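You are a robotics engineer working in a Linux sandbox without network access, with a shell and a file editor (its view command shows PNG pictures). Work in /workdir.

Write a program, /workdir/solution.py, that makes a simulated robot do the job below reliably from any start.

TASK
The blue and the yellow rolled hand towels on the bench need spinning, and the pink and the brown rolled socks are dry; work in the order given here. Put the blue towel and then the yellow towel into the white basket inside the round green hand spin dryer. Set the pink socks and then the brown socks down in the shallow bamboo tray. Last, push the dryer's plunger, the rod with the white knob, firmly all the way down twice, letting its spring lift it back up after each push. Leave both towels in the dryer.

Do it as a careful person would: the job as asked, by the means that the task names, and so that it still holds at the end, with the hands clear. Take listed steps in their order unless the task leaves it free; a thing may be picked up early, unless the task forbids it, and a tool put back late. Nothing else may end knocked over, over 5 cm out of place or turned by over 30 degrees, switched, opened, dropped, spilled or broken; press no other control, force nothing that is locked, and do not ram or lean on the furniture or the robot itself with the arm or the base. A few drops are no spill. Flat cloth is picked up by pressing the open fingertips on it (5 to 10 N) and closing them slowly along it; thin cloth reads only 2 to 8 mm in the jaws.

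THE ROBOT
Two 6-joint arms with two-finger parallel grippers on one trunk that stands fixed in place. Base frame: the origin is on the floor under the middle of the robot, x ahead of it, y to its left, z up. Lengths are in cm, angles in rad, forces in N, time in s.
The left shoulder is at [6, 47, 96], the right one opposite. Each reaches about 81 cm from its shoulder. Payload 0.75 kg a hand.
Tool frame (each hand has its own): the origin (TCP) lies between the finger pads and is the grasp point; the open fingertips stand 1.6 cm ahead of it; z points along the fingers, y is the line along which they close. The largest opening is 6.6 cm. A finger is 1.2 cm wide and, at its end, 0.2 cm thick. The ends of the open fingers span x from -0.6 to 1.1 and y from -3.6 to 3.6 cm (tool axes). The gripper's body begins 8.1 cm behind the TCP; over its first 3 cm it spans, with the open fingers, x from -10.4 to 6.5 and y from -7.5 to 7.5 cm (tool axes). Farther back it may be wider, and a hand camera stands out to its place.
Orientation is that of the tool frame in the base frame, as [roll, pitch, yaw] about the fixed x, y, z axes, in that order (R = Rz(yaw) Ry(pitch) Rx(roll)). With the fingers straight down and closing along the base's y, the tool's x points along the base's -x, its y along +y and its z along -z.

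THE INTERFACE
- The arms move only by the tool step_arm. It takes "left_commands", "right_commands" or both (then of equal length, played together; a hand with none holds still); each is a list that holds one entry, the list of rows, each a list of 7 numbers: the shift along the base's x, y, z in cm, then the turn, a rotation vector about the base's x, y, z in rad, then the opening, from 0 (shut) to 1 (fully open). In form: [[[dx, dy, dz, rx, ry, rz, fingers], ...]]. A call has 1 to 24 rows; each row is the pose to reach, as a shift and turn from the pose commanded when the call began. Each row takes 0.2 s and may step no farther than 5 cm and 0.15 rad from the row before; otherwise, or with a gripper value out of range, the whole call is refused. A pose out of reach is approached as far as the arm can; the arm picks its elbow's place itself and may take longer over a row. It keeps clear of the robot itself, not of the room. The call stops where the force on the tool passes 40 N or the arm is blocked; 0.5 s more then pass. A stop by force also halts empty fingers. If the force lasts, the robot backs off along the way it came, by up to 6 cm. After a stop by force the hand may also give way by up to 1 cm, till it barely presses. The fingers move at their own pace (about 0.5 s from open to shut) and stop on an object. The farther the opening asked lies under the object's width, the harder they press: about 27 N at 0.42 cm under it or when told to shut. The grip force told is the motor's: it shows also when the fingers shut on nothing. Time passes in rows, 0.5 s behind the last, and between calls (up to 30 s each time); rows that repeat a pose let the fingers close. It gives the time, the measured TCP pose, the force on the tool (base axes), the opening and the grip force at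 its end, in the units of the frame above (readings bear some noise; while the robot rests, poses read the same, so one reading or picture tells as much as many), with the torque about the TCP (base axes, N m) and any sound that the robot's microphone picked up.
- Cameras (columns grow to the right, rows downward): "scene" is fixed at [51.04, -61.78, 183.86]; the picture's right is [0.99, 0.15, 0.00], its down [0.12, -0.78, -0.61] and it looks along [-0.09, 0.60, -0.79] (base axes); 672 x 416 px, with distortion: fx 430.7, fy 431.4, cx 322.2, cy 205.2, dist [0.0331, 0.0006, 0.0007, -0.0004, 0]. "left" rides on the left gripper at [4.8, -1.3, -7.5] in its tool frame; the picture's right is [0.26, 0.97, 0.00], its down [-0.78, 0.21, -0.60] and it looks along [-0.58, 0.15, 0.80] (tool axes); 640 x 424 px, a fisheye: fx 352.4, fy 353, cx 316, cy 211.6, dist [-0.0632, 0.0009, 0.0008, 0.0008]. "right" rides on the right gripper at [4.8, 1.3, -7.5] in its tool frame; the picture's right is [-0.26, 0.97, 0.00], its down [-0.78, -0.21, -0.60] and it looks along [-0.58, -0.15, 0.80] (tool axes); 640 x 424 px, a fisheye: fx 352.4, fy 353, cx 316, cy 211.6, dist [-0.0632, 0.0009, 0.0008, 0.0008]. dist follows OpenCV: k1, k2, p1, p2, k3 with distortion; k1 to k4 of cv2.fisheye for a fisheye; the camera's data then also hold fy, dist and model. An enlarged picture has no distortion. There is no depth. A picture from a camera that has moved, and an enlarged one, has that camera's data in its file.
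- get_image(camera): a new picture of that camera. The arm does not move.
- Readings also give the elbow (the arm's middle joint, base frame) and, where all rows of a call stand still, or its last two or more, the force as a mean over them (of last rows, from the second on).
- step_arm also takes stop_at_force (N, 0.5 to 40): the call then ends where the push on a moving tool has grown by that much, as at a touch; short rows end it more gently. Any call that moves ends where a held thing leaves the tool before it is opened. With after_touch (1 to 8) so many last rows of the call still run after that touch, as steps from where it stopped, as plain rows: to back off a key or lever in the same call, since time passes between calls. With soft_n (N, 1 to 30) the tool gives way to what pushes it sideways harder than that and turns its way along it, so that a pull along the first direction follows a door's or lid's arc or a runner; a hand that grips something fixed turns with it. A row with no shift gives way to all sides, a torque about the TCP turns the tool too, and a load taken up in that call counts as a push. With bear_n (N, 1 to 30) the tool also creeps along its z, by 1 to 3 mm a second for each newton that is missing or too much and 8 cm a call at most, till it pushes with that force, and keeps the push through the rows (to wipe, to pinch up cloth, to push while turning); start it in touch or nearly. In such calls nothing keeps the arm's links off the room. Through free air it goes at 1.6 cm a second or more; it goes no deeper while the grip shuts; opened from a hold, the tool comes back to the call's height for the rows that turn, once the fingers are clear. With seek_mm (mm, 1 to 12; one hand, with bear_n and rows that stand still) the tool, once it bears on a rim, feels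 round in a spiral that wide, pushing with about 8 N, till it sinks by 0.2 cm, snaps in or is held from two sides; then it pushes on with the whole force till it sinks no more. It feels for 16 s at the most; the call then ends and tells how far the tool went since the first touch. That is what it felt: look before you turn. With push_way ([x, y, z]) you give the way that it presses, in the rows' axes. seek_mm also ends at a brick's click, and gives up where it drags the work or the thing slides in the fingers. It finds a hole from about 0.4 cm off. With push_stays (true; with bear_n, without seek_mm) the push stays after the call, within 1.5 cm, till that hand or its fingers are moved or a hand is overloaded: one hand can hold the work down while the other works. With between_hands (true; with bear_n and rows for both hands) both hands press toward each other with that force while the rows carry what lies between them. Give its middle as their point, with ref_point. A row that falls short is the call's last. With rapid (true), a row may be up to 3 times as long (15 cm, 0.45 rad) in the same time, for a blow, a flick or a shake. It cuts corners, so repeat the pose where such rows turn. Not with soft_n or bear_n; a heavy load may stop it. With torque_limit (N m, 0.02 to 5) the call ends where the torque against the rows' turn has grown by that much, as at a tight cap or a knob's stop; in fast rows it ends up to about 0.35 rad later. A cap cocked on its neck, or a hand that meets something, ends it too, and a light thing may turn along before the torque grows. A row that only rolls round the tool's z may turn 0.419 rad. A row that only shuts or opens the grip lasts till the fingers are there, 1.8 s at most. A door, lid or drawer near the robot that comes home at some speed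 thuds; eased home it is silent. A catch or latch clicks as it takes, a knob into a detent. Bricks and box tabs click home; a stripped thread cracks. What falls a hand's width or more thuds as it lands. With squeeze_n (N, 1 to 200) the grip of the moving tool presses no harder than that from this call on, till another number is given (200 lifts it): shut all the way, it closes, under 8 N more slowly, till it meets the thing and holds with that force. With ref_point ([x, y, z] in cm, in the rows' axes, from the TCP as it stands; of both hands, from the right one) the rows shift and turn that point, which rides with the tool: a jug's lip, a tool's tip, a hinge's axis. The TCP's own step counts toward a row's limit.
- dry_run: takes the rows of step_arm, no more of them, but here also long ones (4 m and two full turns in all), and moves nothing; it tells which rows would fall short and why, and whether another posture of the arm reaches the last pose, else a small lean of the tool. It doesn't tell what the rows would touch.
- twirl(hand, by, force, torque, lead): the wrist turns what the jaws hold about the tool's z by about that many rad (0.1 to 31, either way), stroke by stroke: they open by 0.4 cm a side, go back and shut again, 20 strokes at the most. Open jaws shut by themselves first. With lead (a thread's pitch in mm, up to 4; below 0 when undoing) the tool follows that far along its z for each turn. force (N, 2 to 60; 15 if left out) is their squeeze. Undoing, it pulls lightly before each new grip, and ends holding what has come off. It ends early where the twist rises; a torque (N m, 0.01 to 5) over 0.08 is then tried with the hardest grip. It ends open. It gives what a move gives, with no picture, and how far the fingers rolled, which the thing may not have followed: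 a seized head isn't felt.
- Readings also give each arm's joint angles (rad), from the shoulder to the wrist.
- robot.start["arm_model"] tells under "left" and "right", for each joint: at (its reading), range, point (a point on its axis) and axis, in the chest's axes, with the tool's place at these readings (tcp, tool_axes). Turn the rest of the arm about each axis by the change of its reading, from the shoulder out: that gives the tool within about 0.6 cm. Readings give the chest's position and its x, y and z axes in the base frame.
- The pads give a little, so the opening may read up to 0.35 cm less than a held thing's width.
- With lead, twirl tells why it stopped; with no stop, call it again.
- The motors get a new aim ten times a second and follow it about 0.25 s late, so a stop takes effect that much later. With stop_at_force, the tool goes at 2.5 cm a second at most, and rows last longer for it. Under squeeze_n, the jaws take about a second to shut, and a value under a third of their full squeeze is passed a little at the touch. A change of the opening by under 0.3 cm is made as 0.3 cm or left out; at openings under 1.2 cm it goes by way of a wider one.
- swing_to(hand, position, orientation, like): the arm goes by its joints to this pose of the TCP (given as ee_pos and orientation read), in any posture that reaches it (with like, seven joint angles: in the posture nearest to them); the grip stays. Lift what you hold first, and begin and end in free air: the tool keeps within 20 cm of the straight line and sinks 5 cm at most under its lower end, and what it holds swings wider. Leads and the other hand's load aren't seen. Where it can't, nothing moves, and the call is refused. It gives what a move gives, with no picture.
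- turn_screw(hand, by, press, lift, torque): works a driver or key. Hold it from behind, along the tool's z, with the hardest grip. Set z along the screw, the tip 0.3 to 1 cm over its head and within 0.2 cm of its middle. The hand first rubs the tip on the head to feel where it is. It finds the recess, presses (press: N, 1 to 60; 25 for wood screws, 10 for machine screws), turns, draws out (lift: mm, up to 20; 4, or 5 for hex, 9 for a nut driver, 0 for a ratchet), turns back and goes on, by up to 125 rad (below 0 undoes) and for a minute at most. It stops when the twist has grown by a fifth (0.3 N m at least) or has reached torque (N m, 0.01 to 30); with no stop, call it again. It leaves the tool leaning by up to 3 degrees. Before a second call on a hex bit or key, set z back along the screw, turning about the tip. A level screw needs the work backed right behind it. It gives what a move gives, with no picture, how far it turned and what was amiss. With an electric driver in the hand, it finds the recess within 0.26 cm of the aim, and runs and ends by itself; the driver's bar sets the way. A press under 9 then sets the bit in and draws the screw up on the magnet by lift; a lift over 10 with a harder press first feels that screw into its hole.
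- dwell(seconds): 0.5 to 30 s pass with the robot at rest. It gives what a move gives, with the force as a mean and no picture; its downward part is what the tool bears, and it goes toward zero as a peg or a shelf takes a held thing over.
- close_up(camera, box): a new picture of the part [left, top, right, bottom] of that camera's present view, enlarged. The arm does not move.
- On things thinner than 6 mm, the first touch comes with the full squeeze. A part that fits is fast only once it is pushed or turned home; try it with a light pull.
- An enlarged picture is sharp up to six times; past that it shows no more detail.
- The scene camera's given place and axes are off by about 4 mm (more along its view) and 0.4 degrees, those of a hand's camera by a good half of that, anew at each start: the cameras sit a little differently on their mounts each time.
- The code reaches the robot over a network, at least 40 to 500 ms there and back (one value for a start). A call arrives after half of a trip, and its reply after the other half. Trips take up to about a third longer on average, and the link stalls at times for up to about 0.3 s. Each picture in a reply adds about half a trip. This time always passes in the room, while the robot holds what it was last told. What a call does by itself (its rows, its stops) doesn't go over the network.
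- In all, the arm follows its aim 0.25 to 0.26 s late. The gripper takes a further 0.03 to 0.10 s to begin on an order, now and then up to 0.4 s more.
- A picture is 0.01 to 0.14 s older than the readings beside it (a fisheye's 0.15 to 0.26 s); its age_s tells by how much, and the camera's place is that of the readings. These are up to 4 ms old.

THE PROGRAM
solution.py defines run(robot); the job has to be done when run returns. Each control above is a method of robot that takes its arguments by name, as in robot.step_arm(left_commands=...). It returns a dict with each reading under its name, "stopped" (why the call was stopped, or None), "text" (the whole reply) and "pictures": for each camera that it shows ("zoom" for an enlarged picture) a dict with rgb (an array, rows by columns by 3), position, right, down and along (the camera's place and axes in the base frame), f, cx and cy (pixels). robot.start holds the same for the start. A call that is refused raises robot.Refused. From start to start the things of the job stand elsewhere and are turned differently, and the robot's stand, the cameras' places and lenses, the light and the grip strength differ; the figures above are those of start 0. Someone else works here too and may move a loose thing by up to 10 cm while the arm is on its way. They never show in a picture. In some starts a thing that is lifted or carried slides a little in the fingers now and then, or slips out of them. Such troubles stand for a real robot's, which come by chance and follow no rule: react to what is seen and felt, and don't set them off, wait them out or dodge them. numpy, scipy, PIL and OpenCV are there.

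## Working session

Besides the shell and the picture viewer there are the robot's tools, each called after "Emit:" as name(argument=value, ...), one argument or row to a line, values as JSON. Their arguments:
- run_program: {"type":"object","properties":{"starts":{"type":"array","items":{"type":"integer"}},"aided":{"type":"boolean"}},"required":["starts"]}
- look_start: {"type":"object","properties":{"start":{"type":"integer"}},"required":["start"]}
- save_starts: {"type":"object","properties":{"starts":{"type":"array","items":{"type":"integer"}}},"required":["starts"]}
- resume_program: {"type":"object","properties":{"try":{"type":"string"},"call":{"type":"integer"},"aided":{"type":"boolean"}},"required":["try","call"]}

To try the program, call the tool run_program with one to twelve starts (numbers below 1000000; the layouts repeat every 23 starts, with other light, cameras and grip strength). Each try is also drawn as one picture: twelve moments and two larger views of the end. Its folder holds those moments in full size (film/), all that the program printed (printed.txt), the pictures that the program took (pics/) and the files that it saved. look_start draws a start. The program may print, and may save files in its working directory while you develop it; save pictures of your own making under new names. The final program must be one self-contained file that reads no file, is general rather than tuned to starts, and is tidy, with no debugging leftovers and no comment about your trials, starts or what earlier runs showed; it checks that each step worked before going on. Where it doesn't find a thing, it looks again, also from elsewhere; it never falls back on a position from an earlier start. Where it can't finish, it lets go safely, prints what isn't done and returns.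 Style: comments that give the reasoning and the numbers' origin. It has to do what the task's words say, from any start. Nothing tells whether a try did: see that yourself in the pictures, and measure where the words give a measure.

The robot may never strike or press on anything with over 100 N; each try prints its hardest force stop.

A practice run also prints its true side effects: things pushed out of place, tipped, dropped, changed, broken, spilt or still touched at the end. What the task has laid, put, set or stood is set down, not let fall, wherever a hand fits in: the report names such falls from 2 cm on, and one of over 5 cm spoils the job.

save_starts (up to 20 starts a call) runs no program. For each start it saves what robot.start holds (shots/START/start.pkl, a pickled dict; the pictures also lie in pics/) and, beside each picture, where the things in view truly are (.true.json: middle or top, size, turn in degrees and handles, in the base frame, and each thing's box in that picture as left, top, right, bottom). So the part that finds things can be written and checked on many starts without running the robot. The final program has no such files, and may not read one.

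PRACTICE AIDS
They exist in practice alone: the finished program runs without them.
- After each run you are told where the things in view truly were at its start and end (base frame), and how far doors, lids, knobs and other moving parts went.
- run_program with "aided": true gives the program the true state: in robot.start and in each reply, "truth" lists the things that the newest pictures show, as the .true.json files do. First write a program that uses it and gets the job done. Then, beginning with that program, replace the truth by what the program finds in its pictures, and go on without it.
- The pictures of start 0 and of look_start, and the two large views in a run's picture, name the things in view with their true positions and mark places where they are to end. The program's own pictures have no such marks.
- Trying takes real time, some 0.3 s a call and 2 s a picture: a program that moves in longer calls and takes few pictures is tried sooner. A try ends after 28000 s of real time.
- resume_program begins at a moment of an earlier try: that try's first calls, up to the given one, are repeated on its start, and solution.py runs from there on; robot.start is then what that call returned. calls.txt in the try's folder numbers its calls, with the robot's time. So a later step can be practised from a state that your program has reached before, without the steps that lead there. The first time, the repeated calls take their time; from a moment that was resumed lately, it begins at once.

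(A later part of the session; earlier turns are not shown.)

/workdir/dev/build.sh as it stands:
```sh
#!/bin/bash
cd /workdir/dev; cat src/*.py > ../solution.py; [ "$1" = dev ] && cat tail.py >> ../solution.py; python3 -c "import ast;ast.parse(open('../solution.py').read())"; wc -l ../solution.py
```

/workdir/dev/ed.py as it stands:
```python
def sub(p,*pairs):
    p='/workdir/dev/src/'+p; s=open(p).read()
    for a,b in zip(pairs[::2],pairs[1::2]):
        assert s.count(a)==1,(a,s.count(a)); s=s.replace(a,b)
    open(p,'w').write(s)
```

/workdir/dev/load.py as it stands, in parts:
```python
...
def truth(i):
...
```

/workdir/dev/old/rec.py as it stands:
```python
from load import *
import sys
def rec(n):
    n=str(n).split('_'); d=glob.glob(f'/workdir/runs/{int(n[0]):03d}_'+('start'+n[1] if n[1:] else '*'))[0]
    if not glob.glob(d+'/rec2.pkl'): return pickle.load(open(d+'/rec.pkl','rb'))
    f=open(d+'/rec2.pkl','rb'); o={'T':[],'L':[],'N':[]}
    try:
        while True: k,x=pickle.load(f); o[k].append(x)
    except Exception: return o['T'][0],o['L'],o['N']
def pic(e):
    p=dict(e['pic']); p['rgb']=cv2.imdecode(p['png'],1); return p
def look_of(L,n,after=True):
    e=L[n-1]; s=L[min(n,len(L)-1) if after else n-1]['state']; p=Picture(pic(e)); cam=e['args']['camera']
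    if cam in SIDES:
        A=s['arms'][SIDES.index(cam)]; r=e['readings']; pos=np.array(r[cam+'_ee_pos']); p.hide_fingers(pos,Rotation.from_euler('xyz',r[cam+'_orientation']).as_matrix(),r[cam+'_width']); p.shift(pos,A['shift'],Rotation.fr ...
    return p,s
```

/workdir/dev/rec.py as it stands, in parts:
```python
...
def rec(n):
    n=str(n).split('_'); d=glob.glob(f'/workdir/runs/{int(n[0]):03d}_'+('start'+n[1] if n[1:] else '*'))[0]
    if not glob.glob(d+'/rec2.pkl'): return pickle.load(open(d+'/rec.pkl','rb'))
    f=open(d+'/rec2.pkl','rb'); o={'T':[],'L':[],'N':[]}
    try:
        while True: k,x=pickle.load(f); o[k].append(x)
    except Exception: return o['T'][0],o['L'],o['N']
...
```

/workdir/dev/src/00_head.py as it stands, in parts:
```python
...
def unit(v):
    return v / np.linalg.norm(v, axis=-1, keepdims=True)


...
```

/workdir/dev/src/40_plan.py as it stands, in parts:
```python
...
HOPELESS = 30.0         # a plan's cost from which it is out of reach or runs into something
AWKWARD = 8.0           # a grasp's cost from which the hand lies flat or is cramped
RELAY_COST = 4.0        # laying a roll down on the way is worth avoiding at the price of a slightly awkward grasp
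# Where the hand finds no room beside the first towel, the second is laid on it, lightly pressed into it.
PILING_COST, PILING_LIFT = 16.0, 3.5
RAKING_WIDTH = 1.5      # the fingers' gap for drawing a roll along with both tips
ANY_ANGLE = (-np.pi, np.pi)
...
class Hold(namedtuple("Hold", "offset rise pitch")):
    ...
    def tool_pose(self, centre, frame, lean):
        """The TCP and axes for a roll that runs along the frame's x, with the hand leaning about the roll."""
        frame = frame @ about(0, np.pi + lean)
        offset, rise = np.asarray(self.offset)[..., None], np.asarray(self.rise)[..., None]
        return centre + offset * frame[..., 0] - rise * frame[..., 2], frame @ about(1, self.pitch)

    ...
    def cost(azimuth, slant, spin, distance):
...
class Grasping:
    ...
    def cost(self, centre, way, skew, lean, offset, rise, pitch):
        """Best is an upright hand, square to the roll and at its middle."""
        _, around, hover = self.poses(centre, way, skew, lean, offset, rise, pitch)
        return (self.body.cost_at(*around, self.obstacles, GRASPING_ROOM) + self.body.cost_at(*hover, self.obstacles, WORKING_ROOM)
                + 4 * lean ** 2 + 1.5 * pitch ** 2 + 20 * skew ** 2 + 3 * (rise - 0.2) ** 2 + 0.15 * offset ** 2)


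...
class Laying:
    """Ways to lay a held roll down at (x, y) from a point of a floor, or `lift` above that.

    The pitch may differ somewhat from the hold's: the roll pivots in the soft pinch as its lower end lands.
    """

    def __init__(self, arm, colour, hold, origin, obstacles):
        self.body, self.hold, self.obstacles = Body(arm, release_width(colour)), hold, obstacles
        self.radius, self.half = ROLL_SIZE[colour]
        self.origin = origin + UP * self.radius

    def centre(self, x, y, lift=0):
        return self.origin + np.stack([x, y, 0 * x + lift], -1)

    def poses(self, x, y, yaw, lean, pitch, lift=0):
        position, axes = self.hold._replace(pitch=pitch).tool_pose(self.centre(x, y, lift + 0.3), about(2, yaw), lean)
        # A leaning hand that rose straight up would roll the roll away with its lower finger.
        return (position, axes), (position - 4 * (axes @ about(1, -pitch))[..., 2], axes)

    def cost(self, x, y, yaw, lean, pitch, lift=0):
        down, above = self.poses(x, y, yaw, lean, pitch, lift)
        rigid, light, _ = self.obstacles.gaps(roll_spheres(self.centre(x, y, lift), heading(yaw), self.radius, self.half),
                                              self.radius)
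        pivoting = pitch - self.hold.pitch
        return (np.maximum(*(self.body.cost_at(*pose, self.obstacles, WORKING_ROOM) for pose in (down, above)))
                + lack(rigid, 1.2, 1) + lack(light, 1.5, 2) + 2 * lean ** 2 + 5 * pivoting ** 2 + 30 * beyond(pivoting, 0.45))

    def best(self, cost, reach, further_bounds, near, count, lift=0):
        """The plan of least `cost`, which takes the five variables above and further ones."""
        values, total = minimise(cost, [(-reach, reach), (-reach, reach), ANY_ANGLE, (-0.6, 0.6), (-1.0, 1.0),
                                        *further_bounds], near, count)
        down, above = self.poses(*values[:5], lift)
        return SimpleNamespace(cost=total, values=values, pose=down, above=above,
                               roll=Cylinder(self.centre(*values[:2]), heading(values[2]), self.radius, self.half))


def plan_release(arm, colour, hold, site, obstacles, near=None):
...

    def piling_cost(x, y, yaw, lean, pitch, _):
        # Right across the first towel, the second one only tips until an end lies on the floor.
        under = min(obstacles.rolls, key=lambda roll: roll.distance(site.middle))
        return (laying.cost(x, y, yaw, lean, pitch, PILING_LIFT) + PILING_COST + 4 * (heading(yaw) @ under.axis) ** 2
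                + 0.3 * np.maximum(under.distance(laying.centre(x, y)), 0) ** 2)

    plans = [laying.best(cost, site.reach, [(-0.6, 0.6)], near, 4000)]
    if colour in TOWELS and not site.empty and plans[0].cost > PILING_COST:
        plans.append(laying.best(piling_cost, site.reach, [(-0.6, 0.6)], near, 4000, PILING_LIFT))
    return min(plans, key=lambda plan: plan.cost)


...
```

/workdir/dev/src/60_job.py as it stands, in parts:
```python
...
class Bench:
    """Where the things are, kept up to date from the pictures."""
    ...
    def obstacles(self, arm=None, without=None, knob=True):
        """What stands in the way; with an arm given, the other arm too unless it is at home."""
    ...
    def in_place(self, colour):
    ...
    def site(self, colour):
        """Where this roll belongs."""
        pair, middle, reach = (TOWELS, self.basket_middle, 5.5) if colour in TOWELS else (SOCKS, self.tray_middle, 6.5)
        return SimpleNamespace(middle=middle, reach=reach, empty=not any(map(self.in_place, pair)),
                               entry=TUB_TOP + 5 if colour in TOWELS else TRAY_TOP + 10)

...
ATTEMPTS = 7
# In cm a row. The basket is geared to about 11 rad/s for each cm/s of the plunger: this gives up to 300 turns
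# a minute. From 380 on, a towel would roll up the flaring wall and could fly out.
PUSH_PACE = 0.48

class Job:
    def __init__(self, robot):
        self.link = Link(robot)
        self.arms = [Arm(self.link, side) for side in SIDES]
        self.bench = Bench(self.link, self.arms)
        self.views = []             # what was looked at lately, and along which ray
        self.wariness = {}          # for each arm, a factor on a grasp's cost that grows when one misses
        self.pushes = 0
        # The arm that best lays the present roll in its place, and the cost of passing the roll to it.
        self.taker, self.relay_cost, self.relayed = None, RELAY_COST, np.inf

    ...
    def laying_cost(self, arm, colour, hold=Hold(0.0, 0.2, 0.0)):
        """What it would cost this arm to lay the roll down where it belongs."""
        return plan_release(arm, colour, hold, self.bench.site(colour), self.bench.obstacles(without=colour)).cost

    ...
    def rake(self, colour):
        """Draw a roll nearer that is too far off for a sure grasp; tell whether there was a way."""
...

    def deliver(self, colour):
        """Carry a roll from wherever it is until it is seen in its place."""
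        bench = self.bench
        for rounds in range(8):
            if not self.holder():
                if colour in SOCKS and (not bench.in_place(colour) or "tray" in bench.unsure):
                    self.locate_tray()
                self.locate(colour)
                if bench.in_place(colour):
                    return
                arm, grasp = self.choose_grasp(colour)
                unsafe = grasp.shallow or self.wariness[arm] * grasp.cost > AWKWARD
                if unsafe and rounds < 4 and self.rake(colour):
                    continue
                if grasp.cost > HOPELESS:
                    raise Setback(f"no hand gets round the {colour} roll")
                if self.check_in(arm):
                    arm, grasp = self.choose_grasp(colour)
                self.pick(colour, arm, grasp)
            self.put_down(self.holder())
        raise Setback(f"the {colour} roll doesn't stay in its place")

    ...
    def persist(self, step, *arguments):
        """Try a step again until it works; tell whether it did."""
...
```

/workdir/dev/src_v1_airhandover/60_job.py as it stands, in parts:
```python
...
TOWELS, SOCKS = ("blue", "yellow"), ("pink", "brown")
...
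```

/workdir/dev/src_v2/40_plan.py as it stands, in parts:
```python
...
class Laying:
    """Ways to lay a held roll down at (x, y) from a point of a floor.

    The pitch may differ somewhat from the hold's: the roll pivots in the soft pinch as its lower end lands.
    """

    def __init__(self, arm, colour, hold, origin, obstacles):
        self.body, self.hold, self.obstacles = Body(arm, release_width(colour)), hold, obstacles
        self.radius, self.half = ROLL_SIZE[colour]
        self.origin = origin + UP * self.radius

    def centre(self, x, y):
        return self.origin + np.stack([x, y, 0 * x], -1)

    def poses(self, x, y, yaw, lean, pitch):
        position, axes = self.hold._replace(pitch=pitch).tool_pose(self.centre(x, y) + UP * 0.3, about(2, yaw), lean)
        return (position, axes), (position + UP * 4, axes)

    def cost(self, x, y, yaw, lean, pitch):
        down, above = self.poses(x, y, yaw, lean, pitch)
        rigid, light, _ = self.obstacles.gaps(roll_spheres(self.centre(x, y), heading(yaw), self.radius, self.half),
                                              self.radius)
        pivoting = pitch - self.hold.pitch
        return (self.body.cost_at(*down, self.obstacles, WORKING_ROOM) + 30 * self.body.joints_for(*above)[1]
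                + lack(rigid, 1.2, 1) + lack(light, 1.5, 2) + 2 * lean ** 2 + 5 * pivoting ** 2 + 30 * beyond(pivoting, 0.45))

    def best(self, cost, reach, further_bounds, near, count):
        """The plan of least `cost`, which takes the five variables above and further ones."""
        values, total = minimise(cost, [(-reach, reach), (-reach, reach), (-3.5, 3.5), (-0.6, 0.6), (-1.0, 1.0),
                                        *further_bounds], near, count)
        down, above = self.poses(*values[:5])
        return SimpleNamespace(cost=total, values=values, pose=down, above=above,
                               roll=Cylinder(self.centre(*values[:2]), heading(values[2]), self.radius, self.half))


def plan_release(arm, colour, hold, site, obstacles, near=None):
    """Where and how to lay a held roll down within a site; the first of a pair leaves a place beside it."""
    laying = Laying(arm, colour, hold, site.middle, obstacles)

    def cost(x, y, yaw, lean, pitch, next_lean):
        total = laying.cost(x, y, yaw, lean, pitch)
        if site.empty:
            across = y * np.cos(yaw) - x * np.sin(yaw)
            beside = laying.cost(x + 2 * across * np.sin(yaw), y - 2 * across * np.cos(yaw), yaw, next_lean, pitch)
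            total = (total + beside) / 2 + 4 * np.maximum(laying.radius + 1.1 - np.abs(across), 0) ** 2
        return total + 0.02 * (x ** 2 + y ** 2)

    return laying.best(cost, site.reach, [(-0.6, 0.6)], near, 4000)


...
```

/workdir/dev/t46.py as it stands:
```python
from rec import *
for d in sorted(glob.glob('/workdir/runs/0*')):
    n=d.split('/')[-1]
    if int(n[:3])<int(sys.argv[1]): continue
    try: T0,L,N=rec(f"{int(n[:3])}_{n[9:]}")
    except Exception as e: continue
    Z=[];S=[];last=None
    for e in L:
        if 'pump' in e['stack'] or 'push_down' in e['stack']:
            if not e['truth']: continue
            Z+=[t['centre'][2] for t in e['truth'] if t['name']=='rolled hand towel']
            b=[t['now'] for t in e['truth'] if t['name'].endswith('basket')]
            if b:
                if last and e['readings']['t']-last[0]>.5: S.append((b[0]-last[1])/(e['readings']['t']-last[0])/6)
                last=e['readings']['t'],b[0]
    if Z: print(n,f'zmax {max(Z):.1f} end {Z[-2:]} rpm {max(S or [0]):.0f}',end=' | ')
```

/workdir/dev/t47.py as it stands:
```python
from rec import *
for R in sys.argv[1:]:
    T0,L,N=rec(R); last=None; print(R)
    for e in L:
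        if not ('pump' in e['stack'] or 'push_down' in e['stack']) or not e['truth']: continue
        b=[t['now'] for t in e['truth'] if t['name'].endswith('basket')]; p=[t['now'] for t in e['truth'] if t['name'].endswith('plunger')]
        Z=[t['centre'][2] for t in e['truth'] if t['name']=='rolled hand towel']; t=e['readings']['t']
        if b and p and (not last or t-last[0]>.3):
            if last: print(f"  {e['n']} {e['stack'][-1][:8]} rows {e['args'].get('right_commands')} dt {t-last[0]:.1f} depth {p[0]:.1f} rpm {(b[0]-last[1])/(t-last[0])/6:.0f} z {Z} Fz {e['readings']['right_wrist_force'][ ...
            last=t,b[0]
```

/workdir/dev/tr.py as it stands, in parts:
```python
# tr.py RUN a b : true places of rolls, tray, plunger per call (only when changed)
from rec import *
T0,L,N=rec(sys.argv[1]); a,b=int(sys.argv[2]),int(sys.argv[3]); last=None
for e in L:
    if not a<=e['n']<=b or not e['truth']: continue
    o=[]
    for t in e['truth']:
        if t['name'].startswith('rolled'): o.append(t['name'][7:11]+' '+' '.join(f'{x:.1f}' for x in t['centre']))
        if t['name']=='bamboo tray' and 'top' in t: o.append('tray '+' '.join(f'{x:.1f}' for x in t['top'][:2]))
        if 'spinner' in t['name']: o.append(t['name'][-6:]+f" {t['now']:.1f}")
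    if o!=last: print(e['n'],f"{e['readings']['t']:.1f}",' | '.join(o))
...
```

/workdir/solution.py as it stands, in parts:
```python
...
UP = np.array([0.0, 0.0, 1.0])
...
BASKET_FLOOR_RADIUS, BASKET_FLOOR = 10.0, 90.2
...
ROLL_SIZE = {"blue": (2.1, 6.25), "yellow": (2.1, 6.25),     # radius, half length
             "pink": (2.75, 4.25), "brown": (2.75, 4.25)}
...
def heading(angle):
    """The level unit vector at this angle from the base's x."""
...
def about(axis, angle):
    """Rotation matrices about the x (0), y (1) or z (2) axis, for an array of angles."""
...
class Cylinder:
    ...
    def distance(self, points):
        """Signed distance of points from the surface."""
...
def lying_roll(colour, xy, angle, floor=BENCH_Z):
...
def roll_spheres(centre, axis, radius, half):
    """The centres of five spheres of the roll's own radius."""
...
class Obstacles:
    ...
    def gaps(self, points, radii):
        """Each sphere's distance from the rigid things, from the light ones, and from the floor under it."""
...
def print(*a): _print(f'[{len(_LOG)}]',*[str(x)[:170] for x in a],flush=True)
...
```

```bash
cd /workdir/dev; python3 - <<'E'
from ed import sub
sub('60_job.py','''# In cm a row. The basket is geared to about 11 rad/s for each cm/s of the plunger: this gives up to 300 turns
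# a minute. From 380 on, a towel would roll up the flaring wall and could fly out.
PUSH_PACE = 0.48''','''# In cm a row. The basket makes about 7 turns for each cm of the stroke, so this gives some 300 turns
# a minute. From 380 on, a towel would roll up the flaring wall and could fly out.
PUSH_PACE = 0.32''')
E
cat > tail_pump.py <<'E'

def _w(self):
    b=self.bench; self.persist(self.survey); self.persist(self.locate_plunger)
    for c in TOWELS: b.rolls[c]=lying_roll(c,b.basket_middle,0,BASKET_FLOOR); b.unsure.discard(c)
    self.persist(self.pump); self.persist(self.check_after_spin); print('unsure',b.unsure,[b.in_place(c) for c in ROLL_SIZE])
Job.work=_w
E
./build.sh dev; cat tail_pump.py >> ../solution.py
```

```text
1798 ../solution.py
```

Emit:
resume_program(
  try="019_start76",
  call=110,
  aided=true,
)

```text
start 76: the program ran to its end; ended at 271 s after 41 calls; force stops 2, the hardest at 40 N; side effects: hot roll on the floor; picture: runs/024_start76/film.png
truly, at the start (base frame, cm): rolled hand towel middle [42.2, -0.1, 87.1], turned 135.0 degrees; hand spin dryer middle [45.5, -26.3, 95.0], turned -90.0 degrees; rolled hand towel middle [57.1, 4.4, 87.1], turned 82.0 degrees; rolled sock pair middle [38.0, 19.8, 87.7], turned -89.0 degrees; bamboo tray top [57.0, 20.0, 85.4], turned -90.0 degrees; rolled sock pair middle [37.5, 30.6, 87.7], turned -41.0 degrees; spinner plunger middle [45.5, -41.5, 105.5], slid to -0.0 (shut 0.0, open 7.0); hand spinner basket middle [45.5, -25.0, 94.7], turned to -0.0 degrees (shut 0.0, open 360.0)
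truly, at the end (base frame, cm): rolled hand towel middle [40.0, -25.8, 92.1]; hand spin dryer middle [45.5, -26.3, 95.0], turned -90.0 degrees; rolled hand towel middle [42.1, -37.2, 2.2]; rolled sock pair middle [57.2, 14.2, 88.3]; rolled sock pair middle [56.6, 23.4, 88.3]; spinner plunger middle [45.5, -41.5, 105.5], slid to -0.0 (shut 0.0, open 7.0); bamboo tray middle [57.0, 20.0, 85.9], turned -90.0 degrees; hot towel cabinet door middle [83.0, 19.8, 99.3], turned to 0.0 degrees (shut 0.0, open 100.0); hand spinner basket middle [45.5, -25.0, 94.7], turned to 38617.9 degrees (shut 0.0, open 360.0); hot towel cabinet switch middle [83.7, 10.0, 87.8], turned to -10.0 degrees (shut -10.0, open 10.0)
truly, parts that move: spinner plunger slides from 0 (shut) to 70 (open) mm: -0 at the start, -0 to 70 on the way, -0 at the end; hand spinner basket turns from 0 (shut) to 360 (open) degrees: -0 at the start, -0 to 38617.9 on the way, 38617.9 at the end; hot towel cabinet switch turns from -10 (shut) to 10 (open) degrees: -10 at the start, -10 to -10 on the way, -10 at the end; ultrasonic cleaner start button slides from 0 (shut) to 3 (open) mm: -0 at the start, -0 to -0 on the way, -0 at the end; hot towel cabinet door turns from 0 (shut) to 100 (open) degrees: 0 at the start, 0 to 0 on the way, 0 at the end; ultrasonic cleaner lid turns from 0 (shut) to 105 (open) degrees: -0 at the start, -0 to -0 on the way, -0 at the end
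[40] unsure {'yellow'} [np.True_, False, True, True]
[41] Done.
```

Emit:
resume_program(
  try="019_start71",
  call=101,
  aided=true,
)

```text
start 71: the program ran to its end; ended at 307 s after 35 calls; force stops 2, the hardest at 40 N; side effects: none; picture: runs/025_start71/film.png
truly, at the start (base frame, cm): rolled hand towel middle [31.2, 7.9, 87.1], turned 45.0 degrees; hand spin dryer middle [40.5, -21.3, 95.0], turned -90.0 degrees; rolled hand towel middle [61.8, 2.8, 87.1], turned -126.0 degrees; rolled sock pair middle [33.3, 23.5, 87.7], turned -80.0 degrees; bamboo tray top [52.0, 25.0, 85.4], turned -90.0 degrees; rolled sock pair middle [31.8, 36.6, 87.7], turned -165.0 degrees; spinner plunger middle [40.5, -36.5, 105.5], slid to -0.0 (shut 0.0, open 7.0); hand spinner basket middle [40.5, -20.0, 94.7], turned to -0.0 degrees (shut 0.0, open 360.0); bamboo tray middle [52.0, 25.0, 85.9], turned -90.0 degrees
truly, at the end (base frame, cm): rolled hand towel middle [42.2, -14.9, 92.1]; hand spin dryer middle [40.5, -21.3, 95.0], turned -90.0 degrees; rolled hand towel middle [35.5, -22.1, 92.1]; rolled sock pair middle [51.6, 28.3, 88.3]; rolled sock pair middle [52.1, 21.0, 88.3]; spinner plunger middle [40.5, -36.5, 105.5], slid to -0.0 (shut 0.0, open 7.0); bamboo tray middle [52.0, 25.0, 85.9], turned -90.0 degrees; hot towel cabinet door middle [78.0, 24.8, 99.3], turned to 0.0 degrees (shut 0.0, open 100.0); hand spinner basket middle [40.5, -20.0, 94.7], turned to 33635.1 degrees (shut 0.0, open 360.0); hot towel cabinet switch middle [78.7, 15.0, 87.8], turned to -10.0 degrees (shut -10.0, open 10.0)
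truly, parts that move: spinner plunger slides from 0 (shut) to 70 (open) mm: -0 at the start, -0 to 70 on the way, -0 at the end; hand spinner basket turns from 0 (shut) to 360 (open) degrees: -0 at the start, -0.4 to 33635.1 on the way, 33635.1 at the end; ultrasonic cleaner start button slides from 0 (shut) to 3 (open) mm: -0 at the start, -0 to -0 on the way, -0 at the end; hot towel cabinet door turns from 0 (shut) to 100 (open) degrees: 0 at the start, 0 to 0 on the way, 0 at the end; ultrasonic cleaner lid turns from 0 (shut) to 105 (open) degrees: -0 at the start, -0 to -0 on the way, -0 at the end; hot towel cabinet switch turns from -10 (shut) to 10 (open) degrees: -10 at the start, -10 to -10 on the way, -10 at the end
[34] unsure set() [np.True_, np.True_, True, True]
[35] Done.
```

```bash
cd /workdir/dev; python3 t46.py 24; echo; python3 t47.py 24_76
```

```text
024_start76 zmax 106.9 end [92.1, 2.2] rpm 338 | 025_start71 zmax 94.8 end [92.1, 92.1] rpm 304 | 
24_76
  6 travel rows 7 dt 3.6 depth -0.0 rpm 0 z [92.1, 94.8] Fz 8
  8 set_fing rows 1 dt 2.9 depth -0.0 rpm 0 z [92.1, 94.8] Fz 4
  9 move_to rows 3 dt 1.3 depth -0.0 rpm 0 z [92.1, 94.8] Fz 10
  10 move_to rows 2 dt 1.1 depth -0.0 rpm 0 z [92.1, 94.8] Fz 8
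  11 press_do rows 22 dt 5.0 depth 5.0 rpm 252 z [92.1, 98.6] Fz 23
  12 press_do rows 4 dt 1.4 depth 6.0 rpm 321 z [92.2, 106.9] Fz 24
  13 press_do rows 2 dt 1.1 depth 6.4 rpm 263 z [92.2, 106.8] Fz 26
  14 press_do rows 2 dt 1.0 depth 6.8 rpm 248 z [92.1, 106.6] Fz 28
  15 press_do rows 2 dt 1.1 depth 7.0 rpm 196 z [92.1, 106.5] Fz 34
  16 press_do rows 7 dt 2.1 depth 5.9 rpm 150 z [92.1, 106.8] Fz 10
  17 move_to rows 10 dt 2.7 depth -0.0 rpm 57 z [92.1, 2.0] Fz -14
  18 set_fing rows 1 dt 1.6 depth -0.0 rpm 16 z [92.1, 2.2] Fz -1
  20 set_fing rows 1 dt 3.0 depth -0.0 rpm 0 z [92.1, 2.2] Fz 2
  21 move_to rows 4 dt 1.5 depth -0.0 rpm 0 z [92.1, 2.2] Fz 10
  22 press_do rows 12 dt 3.0 depth 1.1 rpm 79 z [92.1, 2.2] Fz 16
  23 press_do rows 12 dt 3.0 depth 4.1 rpm 338 z [92.2, 2.2] Fz 20
  24 press_do rows 4 dt 1.5 depth 5.0 rpm 295 z [92.1, 2.2] Fz 23
  25 press_do rows 4 dt 1.4 depth 5.9 rpm 311 z [92.2, 2.2] Fz 25
  26 press_do rows 2 dt 1.0 depth 6.2 rpm 304 z [92.1, 2.2] Fz 26
  27 press_do rows 2 dt 1.1 depth 6.6 rpm 208 z [92.1, 2.2] Fz 28
  28 press_do rows 2 dt 1.0 depth 7.0 rpm 203 z [92.1, 2.2] Fz 30
  29 press_do rows 2 dt 1.1 depth 7.0 rpm 192 z [92.1, 2.2] Fz 38
  30 press_do rows 7 dt 1.2 depth 5.9 rpm 149 z [92.1, 2.2] Fz 10
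  31 move_to rows 10 dt 2.7 depth -0.0 rpm 68 z [92.1, 2.2] Fz -14
  32 set_fing rows 1 dt 2.0 depth -0.0 rpm 20 z [92.1, 2.2] Fz 5
```

```bash
cd /workdir/dev; cat > t48.py <<'E'
from rec import *
for d in sorted(glob.glob('/workdir/runs/0*')):
    n=d.split('/')[-1]
    if not int(sys.argv[1])<=int(n[:3])<=int(sys.argv[2]): continue
    try: T0,L,N=rec(f"{int(n[:3])}_{n[9:]}")
    except Exception as e: continue
    P=[e for e in L if ('pump' in e['stack'] or 'push_down' in e['stack']) and e['truth']]
    if not P: continue
    Z=max(t['centre'][2] for e in P for t in e['truth'] if t['name']=='rolled hand towel')
    pre=[e for e in P if sum(t['name']=='rolled hand towel' for t in e['truth'])==2][0]
    tub=truth(int(n[9:]))['tub'].centre; o=''
    for t in pre['truth']:
        if t['name']=='rolled hand towel':
            c=np.array(t['centre'])-tub; o+=f' ({c[0]:5.1f},{c[1]:5.1f}) r{np.hypot(*c[:2]):.1f}'
    a,b=[np.array(t['centre'][:2])-tub[:2] for t in pre['truth'] if t['name']=='rolled hand towel']; u=unit(a-b)
    print(n,f'zmax {Z:.1f}',o,f'sides {a@u:.1f} {-b@u:.1f}','***' if Z>92.5 else '')
E
python3 t48.py 14 18
```

```text
014_start21 zmax 92.2  (  3.1, -0.9) r3.2 ( -3.3, -2.9) r4.4 sides 2.7 4.0 
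014_start22 zmax 94.6  (  0.3, -3.6) r3.6 ( -1.1,  3.6) r3.8 sides 3.6 3.7 ***
014_start24 zmax 92.2  ( -0.9, -4.0) r4.1 (  0.7,  3.5) r3.6 sides 4.1 3.6 
014_start25 zmax 92.2  (  4.3, -0.6) r4.3 ( -3.4,  0.8) r3.5 sides 4.3 3.5 
014_start26 zmax 92.2  (  2.2,  4.1) r4.7 ( -0.8, -3.1) r3.2 sides 4.6 3.2 
014_start29 zmax 92.2  ( -0.9, -4.1) r4.2 (  2.4,  2.8) r3.7 sides 4.1 3.6 
014_start30 zmax 92.2  (  4.1, -1.7) r4.4 ( -3.9, -0.3) r3.9 sides 4.3 3.8 
014_start32 zmax 92.2  (  1.4,  3.4) r3.7 ( -1.1, -3.1) r3.3 sides 3.7 3.3 
014_start35 zmax 92.2  ( -3.2,  0.4) r3.2 (  3.1,  2.3) r3.9 sides 2.9 3.6 
015_start35 zmax 92.2  (  1.7, -4.0) r4.3 ( -1.4,  3.4) r3.7 sides 4.3 3.7 
015_start50 zmax 92.2  (  4.1, -1.6) r4.4 ( -2.3,  2.6) r3.5 sides 4.3 3.3 
015_start51 zmax 92.2  (  1.8,  2.4) r3.0 (  1.0, -4.9) r5.0 sides 2.6 4.8 
015_start53 zmax 92.2  (  2.9, -0.9) r3.0 ( -4.3, -0.7) r4.4 sides 2.9 4.3 
015_start54 zmax 92.2  (  3.0,  3.4) r4.5 (  0.0, -3.7) r3.7 sides 4.3 3.4 
015_start60 zmax 92.2  ( -1.5,  3.5) r3.8 (  3.2, -1.7) r3.6 sides 3.6 3.4 
015_start61 zmax 92.2  (  0.0,  3.9) r3.9 ( -0.1, -3.0) r3.0 sides 3.9 3.0 
015_start64 zmax 92.2  (  4.1, -0.7) r4.2 ( -3.0,  1.5) r3.4 sides 4.1 3.3 
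015_start65 zmax 92.2  (  2.6,  3.1) r4.0 ( -2.7, -1.2) r3.0 sides 4.0 2.9 
016_start70 zmax 92.2  ( -1.1, -2.9) r3.1 (  2.2,  4.2) r4.7 sides 3.1 4.7 
016_start71 zmax 92.2  ( -3.7,  0.0) r3.7 (  3.5, -2.0) r4.0 sides 3.6 3.9 
016_start72 zmax 92.2  (  3.6,  0.1) r3.6 ( -3.5, -1.7) r3.9 sides 3.5 3.8 
016_start73 zmax 92.2  (  1.8,  3.7) r4.1 (  0.0, -1.6) r1.6 sides 4.1 1.5 
016_start74 zmax 92.2  (  3.2,  2.4) r4.0 ( -1.8, -2.1) r2.8 sides 4.0 2.7 
016_start75 zmax 92.2  ( -1.2, -4.6) r4.8 ( -0.9,  2.7) r2.8 sides 4.6 2.7 
016_start76 zmax 92.1  ( -1.6,  3.4) r3.8 (  0.7, -3.2) r3.3 sides 3.7 3.3 
016_start77 zmax 92.2  (  3.5,  2.3) r4.2 ( -1.9, -2.3) r3.0 sides 4.2 2.9 
016_start78 zmax 92.2  (  3.0,  0.9) r3.1 ( -3.2, -2.8) r4.3 sides 3.0 4.2 
016_start89 zmax 92.2  (  3.7, -0.3) r3.7 ( -2.6, -0.5) r2.7 sides 3.7 2.6 
017_start73 zmax 92.2  (  3.3,  3.4) r4.7 ( -2.1, -2.3) r3.1 sides 4.7 3.1 
017_start76 zmax 92.2  ( -2.7, -3.8) r4.7 (  0.4,  2.4) r2.4 sides 4.6 2.3 
017_start79 zmax 92.2  (  2.4,  2.8) r3.7 ( -1.4, -3.7) r4.0 sides 3.6 3.9 
017_start80 zmax 93.4  (  3.7,  0.1) r3.7 ( -0.8, -5.1) r5.2 sides 2.5 4.4 ***
017_start81 zmax 92.8  (  3.1,  2.1) r3.7 ( -3.4,  1.2) r3.6 sides 3.4 3.2 ***
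017_start82 zmax 92.2  ( -0.6,  5.2) r5.2 (  1.8, -1.2) r2.2 sides 5.1 1.8 
017_start83 zmax 92.2  (  0.4, -3.3) r3.3 ( -1.3,  4.1) r4.3 sides 3.3 4.3 
017_start84 zmax 92.2  (  0.2, -3.5) r3.5 (  0.8,  4.0) r4.1 sides 3.5 4.1 
017_start85 zmax 94.8  ( -2.5,  4.6) r5.2 (  2.2,  1.2) r2.5 sides 4.7 1.1 ***
017_start86 zmax 92.2  (  2.0, -3.9) r4.4 (  1.4,  2.4) r2.8 sides 4.1 2.3 
017_start87 zmax 92.2  (  3.1,  1.5) r3.4 ( -3.5,  0.7) r3.6 sides 3.3 3.4 
017_start88 zmax 92.2  ( -1.2,  4.4) r4.6 (  1.0, -2.3) r2.5 sides 4.6 2.5 
018_start73 zmax 92.2  (  4.4, -1.2) r4.6 ( -2.0,  1.4) r2.4 sides 4.5 2.4 
018_start79 zmax 92.3  ( -3.9, -3.3) r5.1 (  2.7,  2.6) r3.7 sides 5.1 3.7 
018_start83 zmax 92.2  (  1.1, -4.1) r4.2 (  0.7,  2.3) r2.4 sides 4.2 2.3 
018_start86 zmax 92.2  (  3.1,  2.8) r4.2 ( -0.2, -2.7) r2.7 sides 4.0 2.4 
018_start88 zmax 92.2  (  1.7,  3.7) r4.1 ( -0.3, -4.1) r4.1 sides 4.0 4.0 
018_start90 zmax 92.2  (  3.4, -0.2) r3.4 ( -2.8, -2.8) r4.0 sides 3.0 3.7 
018_start91 zmax 95.4  ( -1.9,  2.5) r3.1 (  2.9, -2.3) r3.7 sides 3.1 3.7 ***
018_start92 zmax 92.2  (  2.5, -3.0) r3.9 ( -1.0,  3.0) r3.2 sides 3.9 3.1 
018_start93 zmax 92.2  ( -0.5, -3.2) r3.2 (  0.1,  3.2) r3.2 sides 3.2 3.2 
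```

```bash
cd /workdir/dev; cat > t49.py <<'E'
from rec import *
for d in sorted(glob.glob('/workdir/runs/0*')):
    n=d.split('/')[-1]
    if not int(sys.argv[1])<=int(n[:3])<=int(sys.argv[2]): continue
    try: T0,L,N=rec(f"{int(n[:3])}_{n[9:]}")
    except Exception as e: continue
    def inb(s,c): return c in s['rolls'] and s['rolls'][c][0][2]>90 and c not in s['unsure'] and all(a['colour']!=c for a in s['arms'])
    k=[(m,v['cost']) for m,name,v in N if name=='plan_release' and m<len(L) and inb(L[m]['state'],'blue') and not inb(L[m]['state'],'yellow')]
    if k: print(n[:3],n[9:],f'L{int(n[9:])%23}',f'{min(k[0][1],k[1][1]):.1f} last {k[-1][1]:.1f}',end=' | ')
E
python3 t49.py 14 19
```

```text
014 21 L21 3.2 last 4.1 | 014 22 L22 1.4 last 1.6 | 014 24 L1 1.5 last 1.6 | 014 25 L2 1.5 last 1.7 | 014 26 L3 1.3 last 1.1 | 014 29 L6 1.6 last 2.1 | 014 30 L7 1.6 last 1.5 | 014 32 L9 1.7 last 3.4 | 014 35 L12 1.8 last 1.6 | 015 35 L12 1.4 last 1.1 | 015 50 L4 1.4 last 1.7 | 015 51 L5 2.0 last 2.8 | 015 53 L7 2.3 last 2.2 | 015 54 L8 1.7 last 1.5 | 015 60 L14 1.5 last 1.6 | 015 61 L15 2.3 last 4.6 | 015 64 L18 2.0 last 2.2 | 015 65 L19 1.4 last 1.7 | 015 66 L20 1.1 last 0.5 | 016 70 L1 2.6 last 2.1 | 016 71 L2 1.9 last 2.4 | 016 72 L3 1.2 last 1.0 | 016 73 L4 1.4 last 1.2 | 016 74 L5 2.1 last 2.3 | 016 75 L6 1.1 last 0.6 | 016 76 L7 1.9 last 1.7 | 016 77 L8 1.0 last 0.9 | 016 78 L9 2.5 last 2.5 | 016 89 L20 1.3 last 1.6 | 017 73 L4 1.3 last 1.2 | 017 76 L7 1.1 last 0.6 | 017 79 L10 1.6 last 2.4 | 017 80 L11 4.4 last 28.1 | 017 81 L12 2.1 last 2.1 | 017 82 L13 1.5 last 5.3 | 017 83 L14 2.0 last 2.0 | 017 84 L15 2.8 last 5.9 | 017 85 L16 3.2 last 2.2 | 017 86 L17 1.4 last 8.8 | 017 87 L18 2.2 last 3.3 | 017 88 L19 1.8 last 2.3 | 018 73 L4 1.7 last 1.4 | 018 79 L10 3.7 last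 2.6 | 018 83 L14 1.0 last 0.8 | 018 85 L16 11.8 last 3.9 | 018 86 L17 7.5 last 5.7 | 018 88 L19 2.0 last 3.0 | 018 90 L21 4.1 last 2.7 | 018 91 L22 1.9 last 2.5 | 018 92 L0 1.5 last 5.0 | 018 93 L1 2.3 last 2.9 | 019 71 L2 2.3 last 2.2 | 019 76 L7 2.2 last 2.2 | 019 85 L16 4.1 last 5.1 | 
```

```bash
cd /workdir/dev; python3 r.py 17_80 0 75 v | cut -c1-150 | sed -n '1,200p' | grep -v 'plan_view' | tail -85; python3 tr.py 17_80 20 75 | cut -c1-45,100-170 | tail -22
```

```text
25 62s travel/travel_to/travel lx22 at 40.6 1.5 112.6 w6.6 F 7 -8 -1
26 62s inspect/look/hand_picture l shift -1.3 1.3 0.0 twist -6.7 -1.2 2.1 bl(49.6 -4.9) unsure=
27 62s locate/glance/scene_picture
28 62s locate/glance/scene_picture
      plan_release c39.3 -2.47 -1.74 2.15 0.10 -0.61 -0.14 pos 43.2 -6.3 92.8
      plan_release c4.4 -3.68 -1.22 -1.33 -0.32 -0.18 -0.24 pos 42.0 -5.8 92.8
      plan_grasp c6.2 -0.13 -0.69 0.69 1.00 0.26 pos 70.2 22.3 88.5
      plan_grasp c5.5 0.14 0.69 -0.14 0.90 0.42 pos 70.2 21.8 88.4
      plan_grasp c1049.1 0.07 -0.79 -4.75 1.00 0.87 pos 68.6 17.1 88.5
      plan_grasp c884.3 -0.14 0.77 4.75 0.87 -1.06 pos 68.7 17.1 88.4
      plan_rake c4.0 -0.06 0.95 -0.03 -0.24 3.94 0.29 3.99 
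      plan_rake c1752.7 1.02 1.30 0.14 -3.50 1.00 2.04 8.29 
29 74s travel/travel_to/travel lx19 at 64.8 23.5 93.8 w6.6 F 4 -2 6
30 74s look_again/look/hand_picture l shift 0.1 1.0 0.0 twist -4.2 0.8 3.8 ye(69.6 21.3)
31 74s look_again/look/hand_picture l shift 0.1 1.0 0.0 twist -4.2 1.0 3.8 unsure=ye
      plan_rake c3.5 -0.03 0.90 -0.02 -0.17 3.99 0.13 4.01 
32 78s rake/settle_at/move_to lx7 at 72.2 20.4 91.2 w1.5 F -22 11 2
33 79s rake/settle_at/move_to lx3 at 72.4 20.4 89.0 w1.5 F 6 -3 7
34 80s rake/settle_at/move_to lx1 at 72.2 20.4 88.4 w1.5 F 8 -3 9
35 82s deliver/rake/move_to lx7 at 68.6 21.2 88.9 w1.5 F 19 -9 2
36 84s deliver/rake/move_to lx4 at 68.0 21.5 92.3 w1.5 F -2 1 -9
37 84s locate/glance/scene_picture ye(67.8 22.3)
38 91s travel/travel_to/travel lx14 at 57.2 26.2 108.4 w6.6 F -2 1 -8
39 91s inspect/look/hand_picture l shift -0.6 1.0 0.0 twist -5.2 0.2 2.5 ye(66.9 22.4) pi(38.9 31.5) unsure=
      plan_release c16.4 -1.82 -3.18 2.43 0.31 -0.56 -0.35 pos 43.9 -7.7 92.8
      plan_release c4.6 -4.06 -0.62 -1.37 -0.35 -0.22 0.44 pos 41.7 -5.2 92.8
      plan_grasp c3.3 -0.03 -0.51 0.28 0.85 0.06 pos 67.1 22.6 88.1
      plan_grasp c2.9 0.09 0.48 -0.03 0.67 0.41 pos 67.1 22.4 88.0
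      plan_grasp c922.0 0.01 -0.80 -4.75 1.00 0.92 pos 65.6 17.8 88.5
      plan_grasp c826.5 -0.06 0.74 4.66 0.96 -1.08 pos 65.7 17.9 88.5
40 94s travel/travel_to/travel lx5 at 63.5 26.9 96.3 w6.6 F 5 -1 7
41 94s look_again/look/hand_picture l shift -0.4 1.0 0.0 twist -4.2 0.6 3.2 ye(66.8 22.4)
      plan_grasp c2.7 0.09 0.46 -0.02 0.67 0.39 pos 66.9 22.4 87.9
42 97s deliver/pick/move_to lx5 at 65.9 24.2 91.2 w6.6 F -27 7 -2
43 97s look_again/look/hand_picture l shift -0.3 1.0 0.0 twist -4.1 0.7 3.2 ye(66.7 22.3)
      plan_grasp c2.7 0.08 0.46 -0.02 0.67 0.39 pos 66.8 22.3 87.9
44 99s pick/settle_at/move_to lx4 at 66.6 22.2 88.0 w6.6 F -30 10 -1
45 100s deliver/pick/move_to lx2 at 66.4 22.1 87.3 w6.6 F 32 -10 -1
46 104s deliver/pick/set_fingers lx1 at 66.4 22.1 87.6 w1.3 F 15 -6 1
47 105s deliver/pick/move_to lx5 at 63.9 27.0 95.6 w1.2 F 26 -8 0
      plan_release c22.2 -2.30 -3.70 -3.50 0.57 -0.34 0.29 pos 43.5 -8.0 93.2
      plan_relay c5.1 -12.00 1.18 3.41 0.07 0.27 0.63 0.42 -2.49 0.83 pos 41.7 19.2 88.1
48 109s travel/travel_to/travel lx9 at 41.7 19.1 96.0 w1.2 F 17 -12 -0
49 109s put_down/glance/scene_picture
50 109s put_down/look/hand_picture l shift -0.1 0.6 0.0 twist -4.5 -0.2 3.8 pi(39.0 31.6) br(37.1 41.8)
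      plan_relay c5.1 -12.00 0.14 3.35 0.08 0.35 0.68 0.40 -2.60 0.84 pos 41.7 18.2 88.1
51 114s lay_down/travel_to/travel lx4 at 41.8 18.3 92.1 w1.2 F -18 12 -4
52 116s lay_down/settle_at/move_to lx4 at 41.7 18.0 88.0 w1.2 F 4 -2 5
53 117s put_down/lay_down/set_fingers lx1 at 41.6 18.1 87.8 w5.2 F 6 -3 6
54 119s put_down/lay_down/move_to lx5 at 41.5 18.1 92.2 w5.2 F -3 1 -8
55 119s locate/glance/scene_picture
      plan_release c12.8 -1.34 -3.53 2.56 0.37 -0.51 -0.54 pos 44.3 -8.1 92.8
      plan_release c4.4 -3.58 -1.32 -1.33 -0.31 -0.18 0.08 pos 42.1 -5.9 92.8
      plan_grasp c0.0 0.00 0.09 -0.06 0.22 0.05 pos 41.7 18.2 87.3
      plan_grasp c0.1 0.00 -0.09 0.02 0.25 -0.01 pos 41.7 18.2 87.3
      plan_grasp c3.9 0.06 -0.29 2.32 0.39 -1.04 pos 39.4 17.6 87.5
      plan_grasp c4.0 -0.02 0.43 -2.60 0.40 0.84 pos 39.1 17.8 87.6
      plan_release c14.4 -1.60 -3.28 2.60 0.40 -0.48 -0.10 pos 44.1 -7.8 92.8
      plan_release c13.8 -1.73 -3.16 2.31 0.24 -0.56 0.60 pos 44.0 -7.7 92.8
      plan_release c19.1 -3.68 0.39 -1.10 -0.23 -0.41 -0.20 pos 43.1 -6.2 93.0
      plan_release c26.6 -3.32 -0.66 2.23 0.11 -0.10 0.40 pos 44.0 -7.3 93.0
56 127s travel/travel_to/travel lx13 at 41.7 19.7 95.0 w6.6 F 18 -11 0
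57 130s travel/travel_to/travel lx12 at 41.8 18.7 95.4 w6.6 F -7 6 -7
58 130s look_again/look/hand_picture l shift -0.5 0.6 0.0 twist -5.4 0.7 4.2 ye(42.5 17.2) pi(39.0 31.6)
      plan_grasp c0.7 -0.01 -0.17 -0.24 0.27 0.09 pos 42.3 17.2 87.4
59 133s deliver/pick/move_to lx3 at 41.6 18.0 91.0 w6.6 F 14 -12 -0
60 133s look_again/look/hand_picture l shift -0.4 0.6 0.0 twist -5.4 0.8 4.6 ye(42.6 17.0)
      plan_grasp c0.6 -0.02 -0.18 -0.34 0.29 0.19 pos 42.2 17.1 87.4
61 136s pick/settle_at/move_to lx5 at 42.4 17.1 87.6 w6.6 F 3 -2 6
62 139s deliver/pick/set_fingers lx1 at 42.3 17.1 87.2 w1.5 F 0 0 3
63 141s deliver/pick/move_to lx6 at 40.4 18.3 95.7 w1.3 F 0 0 -10
      plan_release c19.7 -1.91 -2.96 2.63 0.43 -0.47 0.16 pos 44.1 -7.6 92.9
64 148s travel/travel_to/travel lx23 at 43.1 -6.3 109.4 w1.3 F -15 19 -9
65 148s put_down/glance/scene_picture
66 148s put_down/look/hand_picture l shift -0.7 0.5 0.0 twist -6.4 -1.1 3.0 bl(48.9 -5.0)
      plan_release c28.1 -1.87 -3.49 2.58 0.41 -0.54 0.16 pos 44.1 -8.2 92.9
67 154s lay_down/travel_to/travel lx9 at 44.2 -8.3 97.3 w1.3 F 3 -3 4
68 156s lay_down/settle_at/move_to lx5 at 44.0 -8.2 92.4 w1.3 F 22 -30 3
69 157s put_down/lay_down/set_fingers lx1 at 44.0 -8.2 92.4 w5.2 F 12 -16 -2
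70 158s put_down/lay_down/move_to lx3 at 44.1 -8.1 96.9 w5.2 F -18 22 -5
71 162s put_down/travel_to/travel lx8 at 43.2 -6.1 109.5 w5.2 F 19 -22 8
72 167s travel/travel_to/travel lx18 at 40.7 1.5 112.6 w6.6 F 12 -14 5
73 167s inspect/look/hand_picture l shift -1.4 1.4 0.0 twist -7.3 -1.4 2.8 bl(49.7 -5.3) ye(45.3 -11.1) unsure=
74 167s locate/glance/scene_picture
75 167s deliver/locate_tray/scene_picture tray(57.20 40.61 1.56)
33 79.3 hand 49.2 -4.5 92.1 | hand 69.7 21.2 9 43.2 87.7 | lunger -0.0 | basket 6.5
34 80.3 hand 49.2 -4.5 92.1 | hand 69.5 21.2 9 43.2 87.7 | lunger -0.0 | basket 6.5
35 82.5 hand 49.2 -4.5 92.1 | hand 67.5 21.8 9 43.2 87.7 | lunger -0.0 | basket 6.5
36 84.0 hand 49.2 -4.5 92.1 | hand 67.5 21.8 9 43.2 87.7 | lunger -0.0 | basket 6.5
38 90.6 hand 49.2 -4.5 92.1 | hand 67.4 21.9 9 43.2 87.7 | lunger -0.0 | basket 6.5
46 103.6 hand 49.2 -4.5 92.1 | hand 67.4 21.8.9 43.2 87.7 | lunger -0.0 | basket 6.5
47 105.4 hand 49.2 -4.5 92.1 | hand 64.7 26.7.9 43.2 87.7 | lunger -0.0 | basket 6.5
48 109.1 hand 49.2 -4.5 92.1 | hand 42.4 18.2.9 43.2 87.7 | lunger -0.0 | basket 6.5
49 109.1 hand 49.2 -4.5 92.1 | hand 42.3 18.2.9 43.2 87.7 | lunger -0.0 | basket 6.5
51 114.4 hand 49.2 -4.5 92.1 | hand 42.3 17.7.9 43.2 87.7 | lunger -0.0 | basket 6.5
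52 116.0 hand 49.2 -4.5 92.1 | hand 42.2 17.4.9 43.2 87.7 | lunger -0.0 | basket 6.5
53 117.1 hand 49.2 -4.5 92.1 | hand 42.2 17.0.9 43.2 87.7 | lunger -0.0 | basket 6.5
54 118.9 hand 49.2 -4.5 92.1 | hand 42.3 16.5.9 43.2 87.7 | lunger -0.0 | basket 6.5
62 138.9 hand 49.2 -4.5 92.1 | hand 42.2 16.6.9 43.2 87.7 | lunger -0.0 | basket 6.5
63 140.8 hand 49.2 -4.5 92.1 | hand 40.2 17.8.9 43.2 87.7 | lunger -0.0 | basket 6.5
64 148.2 hand 49.2 -4.5 92.1 | hand 44.2 -6.76.9 43.2 87.7 | lunger -0.0 | basket 6.5
66 148.2 hand 49.2 -4.5 92.1 | hand 44.2 -6.76.9 43.2 87.7 | lunger -0.0 | basket 6.5
67 154.1 hand 49.2 -4.5 92.1 | hand 45.4 -8.9.9 43.2 87.7 | lunger -0.0 | basket 6.5
68 155.9 hand 49.3 -4.9 92.1 | hand 45.2 -8.8.9 43.2 87.7 | lunger -0.0 | basket -0.5
69 157.1 hand 49.4 -4.7 92.1 | hand 45.1 -8.9.9 43.2 87.7 | lunger -0.0 | basket -0.2
70 158.4 hand 49.2 -4.9 92.1 | hand 44.7 -10.6.9 43.2 87.7 | lunger -0.0 | basket -0.2
71 162.2 hand 49.2 -4.9 92.1 | hand 44.7 -10.6.9 43.2 87.7 | lunger -0.0 | basket -0.4
```

```bash
cd /workdir/dev; python3 - <<'E'
from ed import sub
sub('40_plan.py',
'''of a floor, or `lift` above that.''','''of a floor.''',
'''    def centre(self, x, y, lift=0):
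        return self.origin + np.stack([x, y, 0 * x + lift], -1)

    def poses(self, x, y, yaw, lean, pitch, lift=0):
        position, axes = self.hold._replace(pitch=pitch).tool_pose(self.centre(x, y, lift + 0.3), about(2, yaw), lean)
''','''    def centre(self, x, y):
        return self.origin + np.stack([x, y, 0 * x], -1)

    def poses(self, x, y, yaw, lean, pitch):
        position, axes = self.hold._replace(pitch=pitch).tool_pose(self.centre(x, y) + UP * 0.3, about(2, yaw), lean)
''',
'''    def cost(self, x, y, yaw, lean, pitch, lift=0):
        down, above = self.poses(x, y, yaw, lean, pitch, lift)
        rigid, light, _ = self.obstacles.gaps(roll_spheres(self.centre(x, y, lift), heading(yaw), self.radius, self.half),
''','''    def cost(self, x, y, yaw, lean, pitch):
        down, above = self.poses(x, y, yaw, lean, pitch)
        rigid, light, _ = self.obstacles.gaps(roll_spheres(self.centre(x, y), heading(yaw), self.radius, self.half),
''',
'near, count, lift=0):','near, count):',
'self.poses(*values[:5], lift)','self.poses(*values[:5])',
'''    def piling_cost(x, y, yaw, lean, pitch, _):
        # Right across the first towel, the second one only tips until an end lies on the floor.
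        under = min(obstacles.rolls, key=lambda roll: roll.distance(site.middle))
        return (laying.cost(x, y, yaw, lean, pitch, PILING_LIFT) + PILING_COST + 4 * (heading(yaw) @ under.axis) ** 2
                + 0.3 * np.maximum(under.distance(laying.centre(x, y)), 0) ** 2)

    plans = [laying.best(cost, site.reach, [(-0.6, 0.6)], near, 4000)]
    if colour in TOWELS and not site.empty and plans[0].cost > PILING_COST:
        plans.append(laying.best(piling_cost, site.reach, [(-0.6, 0.6)], near, 4000, PILING_LIFT))
    return min(plans, key=lambda plan: plan.cost)
''','''    return laying.best(cost, site.reach, [(-0.6, 0.6)], near, 4000)
''',
'''# Where the hand finds no room beside the first towel, the second is laid on it, lightly pressed into it.
PILING_COST, PILING_LIFT = 16.0, 3.5
''','',
"AWKWARD = 8.0           # a grasp's cost from which the hand lies flat or is cramped","AWKWARD = 8.0           # a plan's cost from which the hand lies flat or is cramped")
sub('60_job.py',
'''                if bench.in_place(colour):
                    return
''','''                if bench.in_place(colour) and not self.needs_shifting(colour):
                    return
''',
'''                if unsafe and rounds < 4 and self.rake(colour):''','''                if unsafe and rounds < 4 and not bench.in_place(colour) and self.rake(colour):''',
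'''    def deliver(self, colour):''','''    def needs_shifting(self, colour):
        """Whether the first towel has landed so that no hand lays the second one beside it well; twice at most.
        Laying one on the other won't do: the spin would stand the upper one on end and throw it out."""
        first, second = TOWELS
        if colour != first or self.bench.in_place(second) or self.shifts == 2:
            return False
        crowded = min(self.laying_cost(arm, second) for arm in self.arms) > AWKWARD
        self.shifts += crowded
        return crowded

    def deliver(self, colour):''',
'''        self.pushes = 0
''','''        self.shifts = self.pushes = 0
''')
E
./build.sh dev; cat >> ../solution.py <<'E'

_site=Bench.site
def _s(self,colour):
    s=_site(self,colour)
    if colour=='blue' and not _J[0].shifts: s.reach=0.5; s.empty=False
    return s
Bench.site=_s
_ns=Job.needs_shifting
def _n(self,colour):
    r=_ns(self,colour)
    if colour=='blue':
        print('shift?',r,min(self.laying_cost(arm,'yellow') for arm in self.arms))
        if not self.shifts: self.shifts=1; return True
    return r
Job.needs_shifting=_n
SOCKS_=SOCKS
def _w(self):
    self.persist(self.survey); self.persist(self.locate_plunger)
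    for c in TOWELS: self.persist(self.deliver,c)
    self.persist(self.pump); self.persist(self.check_after_spin); print('unsure',self.bench.unsure)
Job.work=_w
E
```

```text
1797 ../solution.py
```

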